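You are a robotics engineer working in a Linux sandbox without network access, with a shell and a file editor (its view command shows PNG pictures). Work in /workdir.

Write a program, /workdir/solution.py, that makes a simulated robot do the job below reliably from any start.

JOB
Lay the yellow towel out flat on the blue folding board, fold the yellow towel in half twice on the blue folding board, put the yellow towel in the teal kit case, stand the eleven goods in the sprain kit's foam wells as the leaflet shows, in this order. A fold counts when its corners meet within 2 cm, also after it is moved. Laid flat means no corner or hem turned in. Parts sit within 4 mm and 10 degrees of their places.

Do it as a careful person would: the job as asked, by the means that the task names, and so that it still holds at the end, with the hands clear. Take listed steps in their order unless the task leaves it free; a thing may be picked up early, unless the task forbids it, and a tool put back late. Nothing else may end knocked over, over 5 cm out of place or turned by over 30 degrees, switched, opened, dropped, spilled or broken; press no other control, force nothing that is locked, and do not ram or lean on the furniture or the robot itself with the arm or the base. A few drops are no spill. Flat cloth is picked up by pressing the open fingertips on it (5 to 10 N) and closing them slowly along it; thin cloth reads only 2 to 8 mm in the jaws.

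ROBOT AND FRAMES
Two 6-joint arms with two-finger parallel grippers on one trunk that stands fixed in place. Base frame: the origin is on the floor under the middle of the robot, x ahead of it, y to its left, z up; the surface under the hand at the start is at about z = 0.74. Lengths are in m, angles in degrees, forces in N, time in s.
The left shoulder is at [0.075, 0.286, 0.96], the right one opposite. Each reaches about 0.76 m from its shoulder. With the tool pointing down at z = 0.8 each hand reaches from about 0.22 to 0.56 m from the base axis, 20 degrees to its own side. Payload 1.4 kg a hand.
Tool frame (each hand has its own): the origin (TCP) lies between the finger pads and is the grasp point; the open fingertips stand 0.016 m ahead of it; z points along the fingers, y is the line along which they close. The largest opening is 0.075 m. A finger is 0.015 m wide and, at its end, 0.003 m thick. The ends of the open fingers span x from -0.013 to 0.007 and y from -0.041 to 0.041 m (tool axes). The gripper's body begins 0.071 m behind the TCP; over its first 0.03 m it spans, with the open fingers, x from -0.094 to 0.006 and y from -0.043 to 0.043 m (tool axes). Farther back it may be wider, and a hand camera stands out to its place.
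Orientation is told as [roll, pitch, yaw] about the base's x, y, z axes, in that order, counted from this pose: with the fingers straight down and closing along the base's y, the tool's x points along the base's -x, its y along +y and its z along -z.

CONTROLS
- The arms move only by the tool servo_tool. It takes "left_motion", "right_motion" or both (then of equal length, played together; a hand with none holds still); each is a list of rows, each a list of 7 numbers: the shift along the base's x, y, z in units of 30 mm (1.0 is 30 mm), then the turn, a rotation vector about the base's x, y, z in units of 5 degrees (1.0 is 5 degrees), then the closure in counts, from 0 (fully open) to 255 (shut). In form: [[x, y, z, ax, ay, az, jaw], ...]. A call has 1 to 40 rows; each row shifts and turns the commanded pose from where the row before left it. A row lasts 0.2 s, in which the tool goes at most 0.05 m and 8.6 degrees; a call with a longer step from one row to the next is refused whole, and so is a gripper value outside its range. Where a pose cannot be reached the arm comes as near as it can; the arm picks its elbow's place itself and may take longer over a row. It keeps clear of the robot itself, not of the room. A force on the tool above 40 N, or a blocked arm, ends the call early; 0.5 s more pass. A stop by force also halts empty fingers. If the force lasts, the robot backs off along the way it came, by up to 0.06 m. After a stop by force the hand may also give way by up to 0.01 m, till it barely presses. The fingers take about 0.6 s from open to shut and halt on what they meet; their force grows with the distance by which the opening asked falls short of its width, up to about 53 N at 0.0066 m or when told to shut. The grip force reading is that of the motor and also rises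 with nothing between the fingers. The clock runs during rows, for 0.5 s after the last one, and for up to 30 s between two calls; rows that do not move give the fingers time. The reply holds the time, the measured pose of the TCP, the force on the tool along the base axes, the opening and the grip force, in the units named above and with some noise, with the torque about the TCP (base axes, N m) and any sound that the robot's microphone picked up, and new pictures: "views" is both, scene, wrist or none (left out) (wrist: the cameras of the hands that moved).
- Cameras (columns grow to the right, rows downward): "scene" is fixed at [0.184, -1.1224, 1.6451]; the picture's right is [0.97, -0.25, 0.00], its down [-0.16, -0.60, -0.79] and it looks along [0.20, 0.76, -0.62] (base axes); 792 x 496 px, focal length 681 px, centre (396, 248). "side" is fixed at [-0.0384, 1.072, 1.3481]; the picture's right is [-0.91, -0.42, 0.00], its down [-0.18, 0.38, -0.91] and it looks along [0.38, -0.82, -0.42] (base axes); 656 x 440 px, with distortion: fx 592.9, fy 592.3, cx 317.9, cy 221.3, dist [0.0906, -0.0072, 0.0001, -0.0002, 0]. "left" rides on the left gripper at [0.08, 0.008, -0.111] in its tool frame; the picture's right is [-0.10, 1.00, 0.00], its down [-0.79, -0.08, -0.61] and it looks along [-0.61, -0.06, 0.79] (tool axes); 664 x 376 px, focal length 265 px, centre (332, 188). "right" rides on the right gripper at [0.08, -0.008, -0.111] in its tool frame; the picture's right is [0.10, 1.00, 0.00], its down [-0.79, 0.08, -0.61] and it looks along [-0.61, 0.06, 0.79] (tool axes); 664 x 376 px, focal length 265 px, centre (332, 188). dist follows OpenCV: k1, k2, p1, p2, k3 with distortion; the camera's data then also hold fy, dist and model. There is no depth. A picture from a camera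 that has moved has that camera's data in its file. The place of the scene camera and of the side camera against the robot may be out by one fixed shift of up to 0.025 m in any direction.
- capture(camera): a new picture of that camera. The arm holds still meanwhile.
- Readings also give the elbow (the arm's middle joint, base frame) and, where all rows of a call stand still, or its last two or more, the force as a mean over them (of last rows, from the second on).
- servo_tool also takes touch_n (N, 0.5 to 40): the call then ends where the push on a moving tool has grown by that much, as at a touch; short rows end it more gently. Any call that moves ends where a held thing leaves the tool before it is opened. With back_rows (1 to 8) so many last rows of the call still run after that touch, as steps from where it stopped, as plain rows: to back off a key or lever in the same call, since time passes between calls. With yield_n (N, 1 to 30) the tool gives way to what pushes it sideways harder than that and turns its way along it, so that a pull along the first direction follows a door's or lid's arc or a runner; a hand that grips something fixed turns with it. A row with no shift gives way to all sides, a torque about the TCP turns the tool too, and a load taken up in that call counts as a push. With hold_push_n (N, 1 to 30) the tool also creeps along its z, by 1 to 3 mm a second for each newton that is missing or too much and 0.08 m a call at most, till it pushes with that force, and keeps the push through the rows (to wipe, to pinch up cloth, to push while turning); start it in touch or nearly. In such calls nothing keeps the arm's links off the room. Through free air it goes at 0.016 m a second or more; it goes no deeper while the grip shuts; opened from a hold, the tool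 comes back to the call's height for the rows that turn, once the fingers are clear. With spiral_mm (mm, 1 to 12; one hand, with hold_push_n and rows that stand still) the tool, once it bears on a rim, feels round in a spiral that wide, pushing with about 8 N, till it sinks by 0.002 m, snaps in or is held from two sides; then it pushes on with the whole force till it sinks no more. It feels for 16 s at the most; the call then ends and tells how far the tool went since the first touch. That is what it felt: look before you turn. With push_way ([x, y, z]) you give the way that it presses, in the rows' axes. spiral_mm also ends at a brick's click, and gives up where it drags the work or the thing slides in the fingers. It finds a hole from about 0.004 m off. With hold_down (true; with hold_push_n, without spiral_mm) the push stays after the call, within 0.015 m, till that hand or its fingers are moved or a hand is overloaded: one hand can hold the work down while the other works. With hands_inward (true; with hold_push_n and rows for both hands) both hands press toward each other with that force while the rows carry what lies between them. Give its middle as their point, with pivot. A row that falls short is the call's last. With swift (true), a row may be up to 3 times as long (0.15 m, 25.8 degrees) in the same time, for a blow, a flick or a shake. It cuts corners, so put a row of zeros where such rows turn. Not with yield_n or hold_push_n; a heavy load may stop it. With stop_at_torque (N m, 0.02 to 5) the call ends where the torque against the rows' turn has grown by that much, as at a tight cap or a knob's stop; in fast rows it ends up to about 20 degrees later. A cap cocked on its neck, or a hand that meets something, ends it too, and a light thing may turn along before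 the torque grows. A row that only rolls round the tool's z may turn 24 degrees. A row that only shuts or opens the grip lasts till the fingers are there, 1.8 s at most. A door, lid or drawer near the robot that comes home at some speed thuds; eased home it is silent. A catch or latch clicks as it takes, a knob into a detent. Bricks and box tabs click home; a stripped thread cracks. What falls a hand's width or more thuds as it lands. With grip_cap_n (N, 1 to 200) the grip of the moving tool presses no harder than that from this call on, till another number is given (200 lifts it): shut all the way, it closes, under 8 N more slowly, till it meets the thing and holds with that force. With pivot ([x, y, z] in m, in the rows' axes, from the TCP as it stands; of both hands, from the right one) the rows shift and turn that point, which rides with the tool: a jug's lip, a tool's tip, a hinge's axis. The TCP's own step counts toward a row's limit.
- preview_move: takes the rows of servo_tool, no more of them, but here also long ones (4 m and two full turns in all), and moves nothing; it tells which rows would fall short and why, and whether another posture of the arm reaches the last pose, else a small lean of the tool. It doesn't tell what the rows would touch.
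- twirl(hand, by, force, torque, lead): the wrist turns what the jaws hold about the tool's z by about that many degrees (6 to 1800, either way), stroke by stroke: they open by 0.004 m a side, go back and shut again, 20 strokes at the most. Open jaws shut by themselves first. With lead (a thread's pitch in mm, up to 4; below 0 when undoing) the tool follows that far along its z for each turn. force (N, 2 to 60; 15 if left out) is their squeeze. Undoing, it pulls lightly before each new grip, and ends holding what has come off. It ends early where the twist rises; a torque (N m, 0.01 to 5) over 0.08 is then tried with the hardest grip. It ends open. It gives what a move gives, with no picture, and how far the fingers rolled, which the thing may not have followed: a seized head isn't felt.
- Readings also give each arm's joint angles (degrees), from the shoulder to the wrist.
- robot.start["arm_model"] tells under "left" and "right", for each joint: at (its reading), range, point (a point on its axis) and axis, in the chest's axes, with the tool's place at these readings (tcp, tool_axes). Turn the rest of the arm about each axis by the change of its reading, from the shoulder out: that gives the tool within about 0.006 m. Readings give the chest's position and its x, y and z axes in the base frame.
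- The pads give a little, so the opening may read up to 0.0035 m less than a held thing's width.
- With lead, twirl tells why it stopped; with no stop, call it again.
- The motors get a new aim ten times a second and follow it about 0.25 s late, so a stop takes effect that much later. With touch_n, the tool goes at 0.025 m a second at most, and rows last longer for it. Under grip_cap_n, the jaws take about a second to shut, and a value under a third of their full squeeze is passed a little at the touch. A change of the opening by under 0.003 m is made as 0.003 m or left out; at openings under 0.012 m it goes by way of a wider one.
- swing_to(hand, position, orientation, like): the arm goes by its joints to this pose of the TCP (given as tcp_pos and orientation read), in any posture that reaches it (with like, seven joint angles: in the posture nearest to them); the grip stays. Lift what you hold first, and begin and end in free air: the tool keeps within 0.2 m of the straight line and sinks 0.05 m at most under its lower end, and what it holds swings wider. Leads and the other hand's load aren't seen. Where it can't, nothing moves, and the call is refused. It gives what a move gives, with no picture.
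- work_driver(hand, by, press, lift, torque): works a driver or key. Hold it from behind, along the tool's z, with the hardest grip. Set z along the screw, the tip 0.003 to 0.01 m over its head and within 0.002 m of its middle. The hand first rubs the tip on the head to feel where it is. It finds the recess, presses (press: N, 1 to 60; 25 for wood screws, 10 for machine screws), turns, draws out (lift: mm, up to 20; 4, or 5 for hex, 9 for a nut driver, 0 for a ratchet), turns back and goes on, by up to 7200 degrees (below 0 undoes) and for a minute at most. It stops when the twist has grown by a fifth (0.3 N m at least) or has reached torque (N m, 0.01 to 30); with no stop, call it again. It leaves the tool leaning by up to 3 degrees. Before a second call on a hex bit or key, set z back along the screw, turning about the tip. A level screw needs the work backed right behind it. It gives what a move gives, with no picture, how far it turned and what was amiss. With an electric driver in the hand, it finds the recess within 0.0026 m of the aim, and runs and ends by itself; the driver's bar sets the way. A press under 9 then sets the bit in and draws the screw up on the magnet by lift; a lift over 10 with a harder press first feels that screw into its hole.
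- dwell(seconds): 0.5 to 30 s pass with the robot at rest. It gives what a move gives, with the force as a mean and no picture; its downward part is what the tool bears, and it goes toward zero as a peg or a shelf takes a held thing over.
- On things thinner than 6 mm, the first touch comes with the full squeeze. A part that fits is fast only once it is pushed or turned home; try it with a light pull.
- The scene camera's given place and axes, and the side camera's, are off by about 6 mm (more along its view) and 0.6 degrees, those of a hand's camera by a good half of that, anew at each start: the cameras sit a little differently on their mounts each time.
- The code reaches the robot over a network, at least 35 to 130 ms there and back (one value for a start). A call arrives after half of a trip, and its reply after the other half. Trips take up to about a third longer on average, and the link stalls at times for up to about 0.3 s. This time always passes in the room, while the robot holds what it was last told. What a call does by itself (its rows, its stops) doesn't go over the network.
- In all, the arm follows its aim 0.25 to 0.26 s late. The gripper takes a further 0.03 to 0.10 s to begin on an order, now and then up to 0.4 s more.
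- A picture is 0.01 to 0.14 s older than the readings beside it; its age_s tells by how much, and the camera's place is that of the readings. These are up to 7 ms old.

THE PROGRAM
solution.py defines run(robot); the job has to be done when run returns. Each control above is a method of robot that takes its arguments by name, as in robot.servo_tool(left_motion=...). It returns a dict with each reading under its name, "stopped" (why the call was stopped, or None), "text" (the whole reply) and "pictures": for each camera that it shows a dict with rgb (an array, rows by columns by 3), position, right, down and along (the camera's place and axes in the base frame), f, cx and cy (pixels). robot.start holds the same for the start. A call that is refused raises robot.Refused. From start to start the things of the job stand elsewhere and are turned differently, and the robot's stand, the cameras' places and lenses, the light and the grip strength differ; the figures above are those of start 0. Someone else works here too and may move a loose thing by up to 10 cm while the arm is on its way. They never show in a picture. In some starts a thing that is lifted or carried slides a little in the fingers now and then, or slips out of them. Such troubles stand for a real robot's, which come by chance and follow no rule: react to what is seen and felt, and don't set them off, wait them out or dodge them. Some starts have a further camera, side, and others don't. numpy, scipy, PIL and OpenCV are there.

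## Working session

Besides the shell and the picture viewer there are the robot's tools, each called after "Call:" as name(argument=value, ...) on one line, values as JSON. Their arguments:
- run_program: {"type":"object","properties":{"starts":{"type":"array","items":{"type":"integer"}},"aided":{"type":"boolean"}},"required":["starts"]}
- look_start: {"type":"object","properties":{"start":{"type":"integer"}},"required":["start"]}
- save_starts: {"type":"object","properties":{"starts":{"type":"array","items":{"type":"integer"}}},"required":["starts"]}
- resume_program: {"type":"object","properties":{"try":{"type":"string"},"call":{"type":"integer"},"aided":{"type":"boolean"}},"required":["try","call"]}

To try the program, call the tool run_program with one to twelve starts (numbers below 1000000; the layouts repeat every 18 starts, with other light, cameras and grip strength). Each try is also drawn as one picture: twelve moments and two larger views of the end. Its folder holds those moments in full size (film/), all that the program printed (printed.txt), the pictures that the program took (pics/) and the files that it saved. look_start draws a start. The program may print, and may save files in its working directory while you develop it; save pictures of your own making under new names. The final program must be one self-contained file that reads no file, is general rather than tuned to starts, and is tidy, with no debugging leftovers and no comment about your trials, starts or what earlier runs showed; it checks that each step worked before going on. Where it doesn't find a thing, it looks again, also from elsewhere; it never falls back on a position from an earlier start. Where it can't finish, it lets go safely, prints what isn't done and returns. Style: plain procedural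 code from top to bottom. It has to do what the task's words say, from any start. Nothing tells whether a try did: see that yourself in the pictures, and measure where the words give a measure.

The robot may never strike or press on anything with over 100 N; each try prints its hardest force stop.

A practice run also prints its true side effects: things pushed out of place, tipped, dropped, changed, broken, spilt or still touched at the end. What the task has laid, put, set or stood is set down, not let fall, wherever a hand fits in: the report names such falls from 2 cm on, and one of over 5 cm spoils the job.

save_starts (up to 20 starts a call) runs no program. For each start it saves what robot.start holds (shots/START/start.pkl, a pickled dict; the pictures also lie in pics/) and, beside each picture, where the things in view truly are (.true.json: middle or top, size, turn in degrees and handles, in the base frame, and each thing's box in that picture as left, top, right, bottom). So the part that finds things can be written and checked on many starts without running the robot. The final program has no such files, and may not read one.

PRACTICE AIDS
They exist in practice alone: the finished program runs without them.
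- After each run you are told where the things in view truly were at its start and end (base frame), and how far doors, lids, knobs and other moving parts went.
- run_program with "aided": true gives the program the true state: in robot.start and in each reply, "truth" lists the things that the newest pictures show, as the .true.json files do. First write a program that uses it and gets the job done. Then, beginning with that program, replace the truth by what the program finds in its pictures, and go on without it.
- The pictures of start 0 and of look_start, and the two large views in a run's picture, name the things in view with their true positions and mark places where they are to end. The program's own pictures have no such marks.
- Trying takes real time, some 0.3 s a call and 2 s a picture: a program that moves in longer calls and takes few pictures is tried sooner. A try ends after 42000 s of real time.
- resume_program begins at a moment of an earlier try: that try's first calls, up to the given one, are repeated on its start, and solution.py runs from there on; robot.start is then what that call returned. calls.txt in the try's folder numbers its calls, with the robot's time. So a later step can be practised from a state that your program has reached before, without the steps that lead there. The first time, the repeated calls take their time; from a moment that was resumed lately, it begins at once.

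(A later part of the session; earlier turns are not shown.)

```bash
cd /workdir && cat src/f_goods_sight.py src/h_run.py
```

```text
# -------------------------------------------------------------------------------------- seeing the goods
# A good has a kind, a foot (the middle of its underside) and axes, of which z runs from its foot to its top.
# Its pose is found by moving a coloured model of it until that covers the most pixels of the same colours.

# Each kind's profile from the middle of its foot to that of its top: share of its width, height, colour so far.
PROFILES = {
    "bandage": [(0.89, 0, "beige"), (0.99, 0.003, "beige"), (0.98, 0.0153, "beige"), (0.98, 0.0342, "navy"),
                (0.98, 0.048, "beige"), (0.88, 0.05, "beige"), (0, 0.05, "beige")],
    "jar": [(0.93, 0, "green"), (0.99, 0.002, "green"), (0.97, 0.0395, "green"), (0, 0.041, "green")],
    "can": [(1.01, 0.0035, "white"), (1.01, 0.0638, "blue"), (0.9, 0.087, "white"), (0, 0.09, "white")],
    "roll": [(0.65, 0, "brown"), (1, 0, "white"), (1, 0.024, "grey"), (0.65, 0.025, "white"), (0, 0.025, "brown")],
    "box": [(0.98, 0, "red"), (0.97, 0.0548, "red"), (0, 0.055, "red")],
    "vial": [(0.9, 0, "pink"), (1.02, 0.012, "pink"), (1, 0.034, "pink"), (0.85, 0.0415, "pink"),
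             (0.64, 0.051, "white"), (0, 0.052, "white")],
}
TOWEL_TOP = 0.775
MAIN_COLOUR = {"bandage": "beige", "jar": "green", "can": "blue", "roll": "brown", "box": "red", "vial": "pink"}

# Each colour's ranges of warmth, coolness and light, the mix of red, green and blue that measures it, and its weight.
COLOURS = {
    "beige": ((0.08, 0.26), (-0.22, -0.06), (0.12, 1.1), (1, 0, -1), 1),
    "navy": ((-0.7, 0.05), (0.22, 0.9), (0.0, 0.4), (-1, 0, 1), 0.7),
    "green": ((-2, -0.07), (-1.2, -0.03), (0.08, 1.1), (-0.5, 1, -0.5), 1),
    "blue": ((-2, -0.3), (0.38, 1.5), (0.08, 0.8), (0, -1, 1), 1),
    "brown": ((0.1, 0.6), (-0.9, -0.18), (0.0, 0.6), (1, 0, -0.9), 1),
    "red": ((0.45, 2), (-0.6, 0.06), (0.05, 0.9), (1, -1, 0), 1),
    "pink": ((0.2, 0.85), (0.08, 0.5), (0.1, 1.1), (1, -1, 0), 1),
    "white": ((-0.08, 0.04), (0.03, 0.11), (0.25, 2), None, 0.3),
    "grey": ((-0.15, 0.06), (-0.05, 0.115), (0.15, 0.76), None, 0.3),
}


def half_size(kind):
    radius, height = GOODS[kind]
    return np.r_[BOX_HALF if kind == "box" else (radius, radius), height / 2]


def girth(kind, angles):
    """Points round a good's cross-section."""
    around = direction(angles)
    return around / (np.abs(around).max(-1, keepdims=True) if kind == "box" else 1) * half_size(kind)[:2]


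def outline_points(kind):
    """Points round a good's foot and top, in its axes."""
    return np.vstack([at_height(girth(kind, np.arange(16) * np.pi / 8), z) for z in (0.0, GOODS[kind][1])])


def middle_of(good):
    return good.foot + good.axes[:, 2] * GOODS[good.kind][1] / 2


@cache
def surface(kind, step):
    """For each part of a good its colour, points all over it, and the outward area that each point stands for."""
    parts, start = [], np.zeros(2)
    for *end, colour in PROFILES[kind]:
        size = half_size(kind)[:2].mean()
        count = int(np.pi * (start[0] + end[0]) * size * norm((end - start) * [size, 1]) / step ** 2) + 8
        along, angles = (np.arange(count)[:, None] + 0.5) / count, np.arange(count) * 2.39996
        points, beside, ahead = (at_height(spot[:, :1] * girth(kind, angles + turn), spot[:, 1])
                                 for shift, turn in ((0, 0), (0, 1e-4), (1e-4, 0))
                                 for spot in [start + (along + shift) * (end - start)])
        areas = np.cross(beside - points, ahead - points) * 2e8 * np.pi / count
        parts.append((colour, points, areas * COLOURS[colour][4]))
        start = np.array(end)
    return parts


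def pixels_in(view, colour):
    ranges = zip((view.warm, view.cool, view.light), COLOURS[colour])
    return np.all([(values > low) & (values < high) for values, (low, high) in ranges], 0)


def hulls_of(mask):
    filled = mask.astype(np.uint8)
    for outline in cv2.findContours(filled, cv2.RETR_EXTERNAL, cv2.CHAIN_APPROX_SIMPLE)[0]:
        cv2.fillConvexPoly(filled, cv2.convexHull(outline), 1)
    return filled > 0


def likeness(view, colour):
    """From 1 where a picture shows a colour to -1 where it does not, passing 0 halfway across each edge."""
    if colour not in view.likeness:
        own, mix = pixels_in(view, colour), COLOURS[colour][3]
        if colour == "brown":
            own = hulls_of(own | grow(own, 8) & (view.light < 0.2) & (view.cool < -0.01) & (view.warm > -0.02))
        like = 2.0 * own - 1
        if mix:
            amount = view.shade @ np.float32(mix)
            peak = cv2.dilate(amount * own, np.ones((7, 7)))
            like = np.where(own & grow(own, -2), 1, np.clip(4 * amount / np.maximum(peak, 1e-6) - 2, -1, 1))
            like[(peak <= 0) | (amount > 1.3 * peak)] = -1
        like, haze = (cv2.GaussianBlur(like.astype(np.float32), (0, 0), blur) for blur in (0.8, 3))
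        view.likeness[colour] = np.dstack([like, np.ones_like(like), like - haze])
    return view.likeness[colour]


def covered_by(view, goods, margin):
    return grow(np.any([np.zeros(view.hidden.shape)] + [silhouette(view, good) for good in goods], 0), margin)


def evidence(view, good):
    """What a picture tells about each of a good's colours, leaving out what other goods hide or mimic."""
    others = [other for other in S.goods if other is not good]
    before = [other for other in others if norm(middle_of(other) - view.pose[0]) < norm(middle_of(good) - view.pose[0])]
    alike = covered_by(view, [other for other in others if other.kind == good.kind], 2) & ~covered_by(view, [good], -2)
    free = ~covered_by(view, before, 2) & ~alike & (view.hidden == 0)
    free[[0, -1]] = free[:, [0, -1]] = False
    return {colour: likeness(view, colour) * free[..., None] for *_, colour in PROFILES[good.kind]}


def coverage(good, feet, axes, view, maps, step):
    """For many poses: the pixels that agree less those that don't, those seen, the edges that agree, all pixels."""
    totals = np.zeros((len(feet), 4))
    sunk = FOAM_Z if outside_box(to_frame(S.x[CASE], good.foot), CASE_HALF) < 0 else 0
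    cameras, alongs = ((view.pose[0] - feet)[:, None] @ axes)[:, 0], view.pose[1][:, 2] @ axes
    for colour, points, areas in surface(good.kind, step):
        facing = np.maximum(cameras @ areas.T - (points * areas).sum(1), 0)
        points, facing = points[facing.any(0)], facing[:, facing.any(0)]
        spots = feet[:, None] + points @ axes.transpose(0, 2, 1)
        depths = np.maximum(alongs @ points.T - (cameras * alongs).sum(1, keepdims=True), 0.03)
        pixels = facing * view.f ** 2 / depths ** 3 * np.clip((spots[..., 2] - sunk) / 0.002 + 0.5, 0, 1)
        totals += np.c_[(pixels[:, None] @ sample(maps[colour], project(view, spots)))[:, 0], pixels.sum(1)]
    return totals


def agreement(good, view):
    """What share of a good is in a picture's sight, and how well that matches the picture."""
    totals = coverage(good, good.foot[None], good.axes[None], view, evidence(view, good), 0.004)[0]
    return totals[1] / (totals[3] + 1e-6), totals[0] / (totals[1] + 0.05 * totals[3] + 1e-6)


def fit_good(good, views, shifts, turns=(), pivot=None):
    """Where pictures show a good, given some likely shifts and turns about a pivot, and how well it matches there."""
    freedoms = np.array([np.r_[shift, 0, 0, 0] for shift in shifts] + [np.r_[0, 0, 0, turn] for turn in turns])
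    maps, pivot = [evidence(view, good) for view in views], middle_of(good) if pivot is None else pivot
    mean, root, chance = np.zeros(len(freedoms)), np.eye(len(freedoms)), np.random.default_rng(0)
    step = 0.0012 * 1.5 ** int(np.log(max(min(norm(good.foot - view.pose[0]) for view in views) / 0.15, 1)) / 0.4)

    def judge(amounts, step):
        moves = amounts @ freedoms
        turn = Rotation.from_rotvec(moves[:, 3:]).as_matrix()
        feet, axes = pivot + moves[:, :3] + turn @ (good.foot - pivot), turn @ good.axes
        return feet, axes, np.array([coverage(good, feet, axes, *each, step) for each in zip(views, maps)])

    for rounds in range(12):
        steps = chance.normal(size=(8 * len(mean) + 8, len(mean))) @ root
        trials = mean + np.vstack([steps, -steps])
        totals = judge(trials, step * (2 if rounds < 6 else 1))[2]
        scores = totals @ ([1, 0, 0.5, 0] if rounds < 3 else [0.1, 0, 2, 0])
        scores = (scores / (0.2 * np.sqrt(totals[..., 3].mean(1, keepdims=True)) + 1)).sum(0)
        best = trials[np.argsort(2.5 * np.log1p(trials ** 2 / 4).sum(1) - scores)[:len(trials) // 5]]
        root = np.linalg.cholesky(0.25 * root.T @ root + 0.75 * (best - mean).T @ (best - mean) / len(best)).T
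        mean = best.mean(0)
    feet, axes, totals = judge(mean[None], step)
    shares = totals[:, 0] / (totals[:, 0, 3:] + 1e-6)
    return SimpleNamespace(kind=good.kind, foot=feet[0], axes=axes[0], shown=shares[:, 1].max(),
                           explained=totals[:, 0, 0].sum(), match=shares[:, 0].sum() / (shares[:, 1].sum() + 0.05))


def ground_under(points):
    """The height of the table, the board, the case or the towel in it."""
    local = to_frame(S.x[CASE], points)
    outside = outside_box(local, CASE_HALF)
    ground = np.where(outside_box(to_frame(S.x[BOARD], points), BOARD_HALF) < 0.003, BOARD_Z, TABLE_Z)
    ground = np.where(outside < 0.003, np.where(outside > -0.007, RIM_Z, FOAM_Z), ground)
    return np.where(outside_box(local - BAY_MIDDLE, BAY_HALF) < -0.015, TOWEL_TOP, ground)


def resting(kind, xy, heading, lying):
    """A good that stands at a spot (0), or lies there on its broad (1) or narrow (2) side, its top toward a heading."""
    axes, half = rot_z(heading) @ rot_y((lying > 0) * np.pi / 2) @ rot_z((lying == 1) * np.pi / 2), half_size(kind)
    middle = at_height(xy, ground_under(xy) + half[2 - lying])
    return SimpleNamespace(kind=kind, foot=middle - half[2] * axes[:, 2], axes=axes)


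def posture_of(good):
    lying = 2 - np.abs(good.axes[2]).argmax()
    return lying if good.kind == "box" else min(lying, 1)


def stands(good):
    return good.axes[2, 2] > np.cos(8 * DEG)


def fit_resting(good, view, spread, turn):
    """Where a picture shows a good that keeps its posture on level ground."""
    turns = [turn * UP] * (good.kind == "box" or not stands(good))
    seen = fit_good(good, [view], np.diag([spread, spread, 0.0007]), turns)
    seen.foot[2], seen.distance = good.foot[2], norm(middle_of(seen) - view.pose[0])
    return seen


def stands_out(good, view):
    """Whether a good shows against the table, the board or the case, unlike a picture or a thing in the room."""
    body = silhouette(view, good)
    around = grow(body, 7) & ~grow(body, 3) & ~covered_by(view, S.goods, 2) & (view.hidden == 0)
    table = (np.abs(view.warm) < 0.05) & (np.abs(view.cool + 0.01) < 0.04) & (view.light > 0.45)
    return (pixels_in(view, MAIN_COLOUR[good.kind])[around].sum() < 0.3 * around.sum()
            and (ground_under(middle_of(good)) > TABLE_Z or table[around].sum() > 0.35 * around.sum()))


def best_posture(kind, view, uv, postures):
    """The good that best explains a picture round a pixel, of those that rest in one of these ways."""
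    seen = []
    for lying in postures:
        level = half_size(kind)[2 - lying] * (2 if kind == "roll" and not lying else 1)
        xy = on_level(view, uv, ground_under(on_level(view, uv, TABLE_Z + level)) + level)[:2]
        headings = np.arange(3 if kind == "box" else 6 if lying else 1) * np.pi / 3
        seen += [fit_resting(resting(kind, xy, heading, lying), view, 0.007, 0.5) for heading in headings]
    return max(seen, key=lambda good: good.match)


def doubt_posture(good, seen, view):
    """Where a good matches a picture poorly, the other way of resting that matches it clearly better, if any."""
    if seen.match < (0.86 if good.kind == "box" else 0.68):
        goods, now = S.goods, posture_of(good)
        forget(good)
        other = best_posture(good.kind, view, project(view, middle_of(seen)),
                             [lying for lying in range(3 if good.kind == "box" else 2) if lying != now])
        S.goods = goods
        better = other.match > max(seen.match + 0.09, 0.45) and other.explained > 0.85 * seen.explained
        return other if better and other.shown > 0.6 else None


def good_in_patch(view, kind, uv, may_lie):
    """The standing or lying good that best explains a patch of its main colour, if there is one."""
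    radius, height = GOODS[kind]
    spot = on_level(view, uv.mean(0), TABLE_Z + height / 2)
    area = len(uv) * (norm(spot - view.pose[0]) / view.f) ** 2 / (2 * radius * (0.008 if kind == "roll" else height))
    if norm(spot - view.pose[0]) > 0.65 or not 0.05 < area < 8 or outside_box(spot[:2] - [0.48, -0.05], [0.4, 0.65]) > 0:
        return None
    seen = best_posture(kind, view, uv.mean(0), [0])
    seen = may_lie and doubt_posture(seen, seen, view) or seen
    return seen if seen.match > 0.35 and seen.shown > 0.6 and stands_out(seen, view) else None


def forget(good):
    S.goods = [other for other in S.goods if other is not good]


def see_goods(view, fallen=()):
    """Bring the loose goods up to date with a picture: move those it shows, drop those it lacks, add new ones."""
    for good in sorted(S.goods, key=lambda good: norm(good.foot - view.pose[0])):
        distance = norm(middle_of(good) - view.pose[0])
        if good.well is None and distance < max(1.5 * good.distance, 0.3) and agreement(good, view)[0] > 0.4:
            seen = fit_resting(good, view, 0.005 + 0.01 * distance, 0.15)
            other = doubt_posture(good, seen, view) if norm((good.foot - tip_of("right"))[:2]) < 0.04 else None
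            if other or seen.match < 0.3 and seen.shown > 0.5:
                forget(good)
                S.goods += [SimpleNamespace(well=None, shifted=False, **vars(other))] if other else []
            elif seen.match > 0.3 and distance < max(good.distance, 0.2):
                vars(good).update(vars(seen))
    for kind, colour in MAIN_COLOUR.items():
        own = pixels_in(view, colour) & ~view.yellow & (view.hidden == 0) & ~covered_by(view, S.goods, 5)
        patches, count = ndimage.label(grow(grow(grow(own, -1), 5 if kind == "bandage" else 3), -1))
        for label in np.flatnonzero(np.bincount(patches.ravel())[1:] > 12) + 1:
            seen = good_in_patch(view, kind, pixels_of(patches == label), kind in fallen)
            if seen and all(norm(middle_of(good) - middle_of(seen)) > 0.018 + 0.02 * seen.distance for good in S.goods):
                S.goods.append(SimpleNamespace(well=None, shifted=False, **vars(seen)))


# ----------------------------------------------------------------------------------------------- the job

def clear_hands():
    """Set down whatever is still held, and take both hands out of the way."""
    if S.held:
        with suppress(Missed):
            set_down()
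    else:
        give_up_grips()
    if S.goods:
        cross_over(rest_pose("right"), OPEN)
    for hand in HANDS:
        park(hand)


def run(robot):
    set_up(robot)
    undone = ["folding the towel and putting it in the case", "standing the goods in their wells"]
    try:
        begin_calibration(robot.start["pictures"])
        for step in (pack_towel, stand_goods):
            step()
            undone.pop(0)
    except (Stuck, robot.Refused) as trouble:
        print(f"Not done: {' and '.join(undone)} ({trouble}).")
    clear_hands()
```

```bash
cd /workdir && cat lib.py harness.py devlib.py gooddev.py exp27.py tmp/dryg.py
```

```text
import glob
SRC=''.join(open(f).read() for f in sorted(glob.glob('/workdir/src/[a-y]_*.py')))
open('/workdir/tmp/all.py','w').write(SRC)
exec(compile(SRC,'/workdir/tmp/all.py','exec'))
import os,sys
if '/runs/' not in os.getcwd() and os.path.exists('/workdir/tmp/a.png'): os.remove('/workdir/tmp/a.png')
import pickle,time,json
class Rec:
    """dev only: logs calls"""
    def __init__(s,robot):
        s.r=robot;s.start=robot.start;s.Refused=robot.Refused;s.n=0;s.f=open('log.pkl','wb');pickle.dump(('start',{},robot.start),s.f);s.t0=time.time();s.truth=robot.start.get('truth')
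    def __getattr__(s,name):
        def call(**kw):
            r=getattr(s.r,name)(**kw);s.n+=1
            q=dict(r);q['real']=time.time()-s.t0
            if r.get('truth'): s.truth=r['truth']
            pickle.dump((name,kw,q),s.f);s.f.flush()
            if r.get('stopped'): print('   call',s.n,'stopped:',r['stopped'])
            return r
        return call
def readlog(path):
    out=[]
    with open(path,'rb') as f:
        while True:
            try: out.append(pickle.load(f))
            except EOFError: return out
import sys,os,pickle,traceback
from harness import *
np.set_printoptions(precision=3,suppress=True,linewidth=220)
F=open('dev.txt','w') if '/runs/' in os.getcwd() else sys.stdout
def P(*a): print(*a,file=F,flush=True)
def start_no(): return int(os.getcwd().split('start')[-1].split('_')[0])
def true_towel():
    T=[t for t in (S.robot.truth or []) if 'towel' in t['name']]
    return T[0] if T else None
def map_image(shape,marks=(),T=None,title=''):
    g=level_grid(from_frame(S.x[CASE],BAY_MIDDLE) if 'bay' in title else S.x[BOARD],.23,.0015)[::-1,::-1];im=np.zeros(g.shape[:2]+(3,),np.float32)
    for v in shape.views[::-1]:
        uv=project(v,at_height(g,BOARD_Z+.002));m=in_sight(v,uv);im[m]=sample(v.rgb,uv)[m]
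    im=np.ascontiguousarray(im.astype(np.uint8));px=lambda p:tuple(np.round((g[0,0]-np.asarray(p)[:2])[::-1]/.0015).astype(int).tolist())
    for p,c in zip(shape.outline[::2],shape.clear[::2]): cv2.circle(im,px(p),0,(0,255,0) if c else (255,0,255))
    for p in marks: cv2.drawMarker(im,px(p),(255,255,255),0,9)
    if T:
        for k,p in enumerate(T['own_corners']): cv2.circle(im,px(p),4,(255,0,0));cv2.putText(im,'%d:%d'%(k,p[2]*1000-746),tuple(np.array(px(p))+5),0,.35,(255,255,255))
    cv2.putText(im,title,(3,12),0,.42,(255,80,80));return im
NOTE=[0]
def note(tag,shape=None,marks=()):
    T=true_towel();NOTE[0]+=1
    P(tag,'call',S.robot.n,'t',S.reply['clock'],'real %d'%(time.time()-S.robot.t0),'open',[opening(h) for h in HANDS],'spread %.2f views %s clear %.2f'%(shape.spread,[int(v.located) for v in shape.views],shape.clear.mean()) if shape else '',T and (T['lies_open'],T['own_corners']))
    if shape is not None: cv2.imwrite('m%02d.png'%NOTE[0],map_image(shape,marks,T,'%d %s %s'%(start_no(),tag,T and T['lies_open']))[...,::-1])
def snapshot(path=None):
    d={k:v for k,v in S.__dict__.items() if k!='robot'};d['_truth']=S.robot.truth;d['_n']=S.robot.n
    d['reply']={k:v for k,v in d['reply'].items() if k not in('pictures','arm_model')}
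    pickle.dump(d,open(path or 'snap%03d.pkl'%S.robot.n,'wb'));P('snapshot',S.robot.n)
def restore(robot,path):
    S.__dict__.clear();d=pickle.load(open('/workdir/runs/'+path,'rb'));S.robot=robot;robot.truth=d.pop('_truth');robot.n=d.pop('_n');S.__dict__.update(d)
def run_no(): return int(os.path.basename(os.getcwd()).split('_')[0])
def shot(cam,tag):
    p=S.robot.capture(camera=cam)['pictures'][cam];NOTE[0]+=1;im=np.ascontiguousarray(p['rgb'][...,::-1])
    if cam in HANDS: im=im[68:,178:486]
    cv2.putText(im,'%d %s %s'%(run_no(),cam,tag),(3,12),0,.42,(80,80,255));cv2.imwrite('m%02d.png'%NOTE[0],im)
def corners_true(): return np.array(true_towel()['own_corners'])
def report(tag,hands):
    S.robot.capture(camera='scene')
    P('  ',tag,[(h,np.sort((norm(corners_true()-tip_of(h))*1000).round())[:2],opening(h)) for h in hands])
def gaps(tag,shape):
    C=corners_true();D=norm(C[:,None]-C)*1000
    r=cv2.minAreaRect(shape.outline.astype(np.float32))
    P('GAPS',tag,np.sort(D[np.triu_indices(4,1)]).round(),'xy',np.sort(norm((C[:,None]-C)[...,:2])[np.triu_indices(4,1)]*1000).round()[[1,5]],((C-[0,0,.746])*1000).round().astype(int).tolist(),'rect',np.round(r[1],4),'sides',sides_of(four_corners(shape)))
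def resume(robot,snap,n=None):
    restore(robot,snap);take_readings(robot.start)
    if n: robot.n=n
    for h in HANDS:
        S.aim[h]=forward(h,S.q[h]);S.doubt[h][:,0,0]+=(2*DEG)**2;S.jaw[h]=OPEN if opening(h)>.07 else opening(h) if opening(h)>.012 else 0
def wide(cam,tag):
    p=S.robot.capture(camera=cam)['pictures'][cam];NOTE[0]+=1;im=np.ascontiguousarray(p['rgb'][...,::-1])
    im=im[100:300,232:432] if cam in HANDS else im
    im=cv2.resize(im,(308,308),interpolation=cv2.INTER_CUBIC)
    cv2.putText(im,'%d %s %s'%(run_no(),cam,tag),(3,12),0,.42,(80,80,255));cv2.imwrite('m%02d.png'%NOTE[0],im)
def watch(cam,point,half,tag):
    v=make_view(cam,S.robot.capture(camera=cam)['pictures'][cam]);NOTE[0]+=1
    uv=project(v,np.asarray(point,float));r=max(half*v.f/norm(point-v.pose[0]),12)
    im=cv2.resize(cv2.getRectSubPix(v.rgb,(int(2*r),int(2*r)),tuple(uv.tolist())),(308,308),interpolation=cv2.INTER_CUBIC).clip(0,255).astype(np.uint8)[...,::-1].copy()
    cv2.putText(im,'%d %s %s'%(run_no(),cam,tag),(3,12),0,.42,(80,80,255));cv2.imwrite('m%02d.png'%NOTE[0],im)
def full(cam,tag):
    p=S.robot.capture(camera=cam)['pictures'][cam];NOTE[0]+=1;im=cv2.resize(np.ascontiguousarray(p['rgb'][:300,150:514,::-1]),(308,308),interpolation=cv2.INTER_AREA)
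    cv2.putText(im,'%d %s %s'%(run_no(),cam,tag),(3,12),0,.42,(80,80,255));cv2.imwrite('m%02d.png'%NOTE[0],im)
# dev wrappers for the goods
DEVG=SimpleNamespace(n=0,case=None,limit=205*60)
def T_case(): return [t for t in (S.robot.truth or []) if t['name']=='teal kit case' and 'centre' in t]
def mine(p): return at_height(from_frame(np.r_[S.x[CASE][:2],S.x[BOARD][2]],np.array(p[:2])-DEVG.case),p[2])
def mm(v): return str((np.asarray(v)*1000).round().astype(int).tolist()).replace(', ',',')
def W(*a): print(*a,end=' ',file=F,flush=True)
def true_of(good,within=.03):
    if DEVG.case is None: return None
    c=middle_of(good);T=[t for t in S.robot.truth if t['name'].endswith(good.kind) and norm(mine(t['centre'])-c)<within]
    return min(T,key=lambda t:norm(mine(t['centre'])-c)) if T else None
def err(good,within=.03):
    t=true_of(good,within);return '?' if t is None else mm(middle_of(good)-mine(t['centre']))+'%d/%d'%(np.arccos(min(good.axes[2,2],1))/DEG,t['tilt'])
@wrapper('look_at_goods')
def _(old):
    view=old();DEVG.n+=1;f=sys._getframe(2);tag=f.f_code.co_name
    if T_case(): DEVG.case=np.array(T_case()[0]['centre'][:2])
    pickle.dump(dict(view=slim(view),tag=tag,T=S.robot.truth,x=S.x,goods=S.goods,target=S.held,tool=tool_pose('right'),width=opening('right'),filled=S.filled,case_seen=view.case_seen,call=S.robot.n),open('g%03d.pkl'%DEVG.n,'wb'));return view
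@wrapper('see_goods')
def _(old,view,fallen=()):
    before=list(S.goods);old(view,fallen);new=[g for g in S.goods if not any(g is b for b in before)];gone=[g for g in before if not any(g is b for b in S.goods)]
    if not S.handled: W('s%d+%d'%(DEVG.n,len(new)));new=[g for g in new if DEVG.case is not None and true_of(g,.008) is None]
    for g in new: W('NEW%d'%DEVG.n,g.kind,mm(g.foot[:2]),err(g),'m%.2f'%g.match)
    for g in gone: W('GONE%d'%DEVG.n,g.kind,mm(g.foot[:2]),err(g))
@wrapper('plan_for')
def _(old,index):
    if time.time()-S.robot.t0>DEVG.limit: raise Stuck('dev time')
    p=old(index);W('\n%d%s%s t%d c%.1f g%d #%d'%(index,p.good.kind[:3],'*' if p.index is None else '',np.arccos(-p.take[1][2,2])/DEG*np.sign(p.take[1][2,0]),p.cost,DEVG.n+1,S.robot.n));DEVG.good=p.good;return p
@wrapper('work_jaws')
def _(old,widths,**k):
    if 'grip_cap_n' in k: g=DEVG.good;W('see',err(g))
    r=old(widths,**k)
    if 'grip_cap_n' in k: W('w%.0f'%(opening('right')*1000))
    return r
@wrapper('look_in_hand')
def _(old):
    h=S.held.hold;v=old();W('|%d%d%s'%(v.located,v.case_seen,'' if S.held.hold is not h else 'NOFIT'),err(S.held));return v
@wrapper('has_entered')
def _(old,good,index):
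    r=old(good,index);W('in' if r else 'OUT'+mm(good.foot-well_place(index).foot));return r
@wrapper('check_seated')
def _(old,good,view):
    n=DEVG.n;old(good,view);last=len(S.filled)==11 and DEVG.__dict__.get('full');DEVG.full=len(S.filled)==11
    if not last or DEVG.n>n or good.well is None: W('=>',good.kind[:3] if last else '','ok' if good.well is not None else 'LOOSE','+%d'%(DEVG.n-n) if DEVG.n>n else '',err(good),'t%d r%d'%(S.reply['clock'],(time.time()-S.robot.t0)/60))
@wrapper('follow')
def _(old,*a,**k):
    r=old(*a,**k)
    if not r and 'hold_push_n' not in k: W('{#%d %s}'%(S.robot.n,(S.reply['stopped'] or '')[15:70] or re.findall(r'\(row \d+: ([^;]*); short by ([\d.]+)',S.reply['text'])[:1]))
    return r
def _init(self,*a): Exception.__init__(self,*a);W('MISSED(%s)'%a[0])
Missed.__init__=_init
def knock(kind):
    S.search,S.handled,S.missed,S.looked_from=np.array([.4,-.3]),False,[],[];park('left');find_case('right');find_goods()
    p=min((plan_move(g) for g in S.goods if g.kind==kind),key=lambda p:p.cost);DEVG.good=g=p.good;take(p);spots,c=free_spots(g);rng=np.random.default_rng(start_no())
    turns=(rot_z(HEADINGS[::2])[:,None]@rot_y(np.array([72*DEG]))[0]@rot_z(HEADINGS[::4])).reshape(-1,3,3)
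    feet=spots[:,None]+.035*UP-(turns@(half_size(kind)*UP))
    cost=c[:,None]+hold_costs(g,SimpleNamespace(foot=feet,axes=turns),g.hold,.006)+rng.random(feet.shape[:2])+10*((turns@g.hold[1])[:,2,1])**2
    i,j=np.unravel_index(cost.argmin(),cost.shape);W('knock',cost.min())
    cross_over(pose_at(SimpleNamespace(foot=feet[i,j],axes=turns[j]),g.hold),0);work_jaws({'right':[.07]*4});S.held=None;S.goods=[]
    glide({'right':[shifted(tool_pose('right'),.06*UP)]});cross_over(rest_pose('right'),OPEN)
    old=globals()['find_goods']
    def f(): S.handled=True;globals()['find_goods']=old;old()
    globals()['find_goods']=f
# run 027: forced redo from the bay, pick widths, carry heights
DEV.force=1;DEV.carry=None;DEV.carries=0
@wrapper('pick_up')
def _(old,shape):
    with safe():
        if S.lies=='folded':
            DEV.picks=DEV.__dict__.get('picks',0)+1
            w=(.025,.031,.037)[(start_no()+DEV.picks)%3];PICKS['folded']=((.3,.3),.04,w,0);P('FOLDEDPICK',w)
    return old(shape)
@wrapper('put_in_case')
def _(old,shape):
    DEV.carries+=1;DEV.carry=(start_no()+DEV.carries)%2
    try: return old(shape)
    finally: DEV.carry=None
@wrapper('lead')
def _(old,ways,stride=.03):
    if DEV.carry is None: return old(ways,stride)
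    for stop in ways['left']:
        z=stop[0][2]-BOARD_Z;tip=at_height(stop[0],BOARD_Z+z+DEV.carry*(.03 if z>.042 else .015 if z>.03 else 0))
        r=old({'left':[(tip,stop[1])]},stride)
        with safe(): S.robot.capture(camera='scene');P('carry',DEV.carry,(tip_of('left')*1000).round().astype(int).tolist(),'%.1f'%(opening('left')*1000),CT())
    return r
@wrapper('stand_goods')
def _(old):
    if start_no()%18==13: old()
@wrapper('pack_towel')
def _(old):
    if start_no()%18!=13: old()
import sys,os,numpy as np,cv2,time;sys.path.insert(0,'/workdir')
import fake,dev
from types import SimpleNamespace
for s in map(int,sys.argv[1:]):
    os.makedirs(f'/workdir/tmp/runs/000_start{s}',exist_ok=True);os.chdir(f'/workdir/tmp/runs/000_start{s}')
    M={'__name__':'m'};exec(compile(open('/workdir/solution.py').read(),'solution.py','exec'),M);S=M['S']
    f=fake.Fake(s);T=f.start['truth']=dev.truth(s);rng=np.random.default_rng(s)
    M['locate']=lambda v:setattr(v,'located',1) or setattr(v,'case_seen',rng.random()<.9)
    G=[SimpleNamespace(kind=k,foot=np.array(t['centre'])-M['GOODS'][k][1]/2*M['UP'],axes=M['rot_z']((t['yaw']+90)*M['DEG']),well=None,shifted=False,match=.8,distance=.2) for t in T for k in [t['name'].split()[-1]] if k in M['GOODS']]
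    real=M['see_goods']
    def see(view,fallen=()):
        keep=[SimpleNamespace(**vars(g)) for g in S.goods];old=S.goods;S.goods=keep
        if rng.random()<.1: real(view,fallen)
        S.goods=old+[g for g in G if not any(g is h for h in old) and rng.random()<.7]
    M['see_goods']=see
    fg=M['fit_good']
    def fit(good,views,*a):
        if rng.random()<.1: fg(good,views,*a)
        return SimpleNamespace(kind=good.kind,foot=good.foot+rng.normal(size=3)*.001,axes=good.axes,shown=.9,match=.8 if rng.random()<.8 else .1)
    M['fit_good']=fit
    tk=M['take']
    def take(p): fake.THICK[0]=float(M['width_of'](p.good.kind,p.take));tk(p)
    M['take']=take
    M['rows_for'].__globals__['JOINT_FRICTION'][:]=1e-6
    M['pack_towel']=lambda:0;t0=time.time();M['run'](f);print(open('dev.txt').read()[-2500:],time.time()-t0)
```

```bash
cd /workdir && head -40 towdev.py && cat fake.py && cat tmp/ins4.py | head -60
```

```text
# dev wrappers for the towel: log every survey / pinch / miss with the truth. Logging never raises.
import re,contextlib
LIMIT=[125*60]
@contextlib.contextmanager
def safe():
    try: yield
    except Exception: P('DEVERR',traceback.format_exc()[-300:].replace('\n',' '))
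def slim(v): return dict(camera=v.camera,rgb=v.rgb.astype(np.uint8),pose=v.pose,f=v.f,centre=v.centre,hidden=v.hidden>0,located=getattr(v,'located',0),gain=(cv2.GaussianBlur(v.rgb,(0,0),.7)[100,300]+2)/v.shade[100,300])
def xygap():
    C=corners_true();D=norm((C[:,None]-C)[...,:2])*1000;return np.sort(D[np.triu_indices(4,1)]).round().astype(int)
def CT(): return ((corners_true()-[0,0,.746])*1000).round().astype(int).tolist()
def wrapper(name):
    def deco(f):
        old=globals()[name];globals()[name]=lambda *a,**k:f(old,*a,**k)
    return deco
DEV=SimpleNamespace(stage=-1,n=0,flip=None,mid=[])
@wrapper('survey_towel')
def _(old,hand,points,layers=1,wanted=None):
    if wanted is None and layers==1 and time.time()-S.robot.t0>LIMIT[0]: raise Stuck('dev time')
    shape=old(hand,points,layers,wanted)
    with safe():
        T=true_towel();NOTE[0]+=1;tag=('tail' if hand=='right' else 'apex') if wanted else 'bay' if layers==4 and shape.outline[:,1].mean()<S.x[BOARD][1]-.2 else 'L%d'%layers
        r=cv2.minAreaRect(shape.outline.astype(np.float32))
        P('\n[%s m%d c%d t%d r%d sp%.2f/%s v%s]'%(tag,NOTE[0],S.robot.n,S.reply['clock'],(time.time()-S.robot.t0)/60,shape.spread,T['lies_open'],''.join(str(int(v.located)) for v in shape.views)),*((xygap()[[1,5]],CT(),np.round(r[1],3)) if layers>1 else ()))
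        cv2.imwrite('m%02d.png'%NOTE[0],map_image(shape,[c.point for c in corners_of(shape) if c.clean],T,'%d.%d %s %s'%(start_no(),NOTE[0],tag,T['lies_open']))[...,::-1])
        if wanted is None:
            extra=[]
            if False:
                for i in (2,1)[:1+(layers==2)]:
                    c=four_corners(shape)[i].point
                    with safe(): extra.append(slim(look_at('left',at_height(patch(c,.04),BOARD_Z+.015),BOARD_Z+.085,[])))
            pickle.dump(dict(views=[slim(v) for v in shape.views],extra=extra,T=T,x=S.x,layers=layers,size=getattr(S,'size',None)),open('s%02d.pkl'%NOTE[0],'wb'));snapshot('snap%03d.pkl'%S.robot.n) if layers>1 or shape.spread>.94 else 0
    return shape
@wrapper('press_and_close')
def _(old,grips):
    old(grips)
    with safe(): P('close',*['%s %.1f t%d s%d,%d z%d'%(h[0],opening(h)*1000,np.arccos(-g.pose[1][2,2])/DEG,*to_frame(np.r_[g.spot,heading_of(g.inward)],g.tip)*1000,(g.tip[2]-BOARD_Z)*1000) for h,g in grips.items()])
@wrapper('pinch')
def _(old,grips):
    with safe(): P('before',CT())
"""dev: kinematic stand-in for the robot to catch code errors; pictures are the start's"""
import sys;sys.path.insert(0,'/workdir')
import pickle,numpy as np
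from scipy.spatial.transform import Rotation as Ro
THICK=[.003]
class Fake:
    Refused=RuntimeError
    def __init__(s,n): s.start=pickle.load(open(f'/workdir/shots/{n}/start.pkl','rb'));s.r=dict(s.start);s.r['stopped']=None
    def servo_tool(s,**kw):
        r=dict(s.r);r['pictures']={};r['text']=''
        for h in('left','right'):
            for row in kw.get(h+'_motion',[]):
                r[h+'_tcp_pos']=list(np.array(r[h+'_tcp_pos'])+np.array(row[:3])*.03)
                r[h+'_orientation']=list((Ro.from_rotvec(np.array(row[3:6])*5,degrees=True)*Ro.from_euler('xyz',r[h+'_orientation'],degrees=True)).as_euler('xyz',degrees=True))
                r[h+'_gripper_width']=max(THICK[0],.075*(1-row[6]/255))
        for h in('left','right'):
            if h+'_motion' in kw and 'hold_push_n' in kw: r[h+'_tcp_pos'][2]+=.02
        r['clock']+=.5+.2*len(kw.get('left_motion') or kw['right_motion']);s.r=r;return r
    def capture(s,camera): return {'pictures':{camera:s.start['pictures'][camera]},'stopped':None}
import pickle,numpy as np
R=pickle.load(open('tmp/ins2.pkl','rb'))
print('run s n kind ok | off rad tan | err rad tan z | way deg | true way rad tan | z | tooltilt, true lean, est lean, end tilt | end rad tan z')
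for r in R:
    if (r[3]=='roll' and r[0]=='028' and r[1] in('71','75','69')) or r[3]=='box' and r[0]!='023':
        m=lambda *i:' '.join('%5.1f'%(r[j]*1e3) for j in i)
        print(r[0],r[1],'%3d'%r[2],r[3][:3],'IN ' if r[4] else 'out','|',m(5,6),'|',m(7,8,9),'| %4.0f |'%np.degrees(np.arctan2(r[11],r[10])),m(12,13,14),'|',m(15),'| %2.0f %2d %2.0f %2d |'%r[16:20],m(20,21,22))
```

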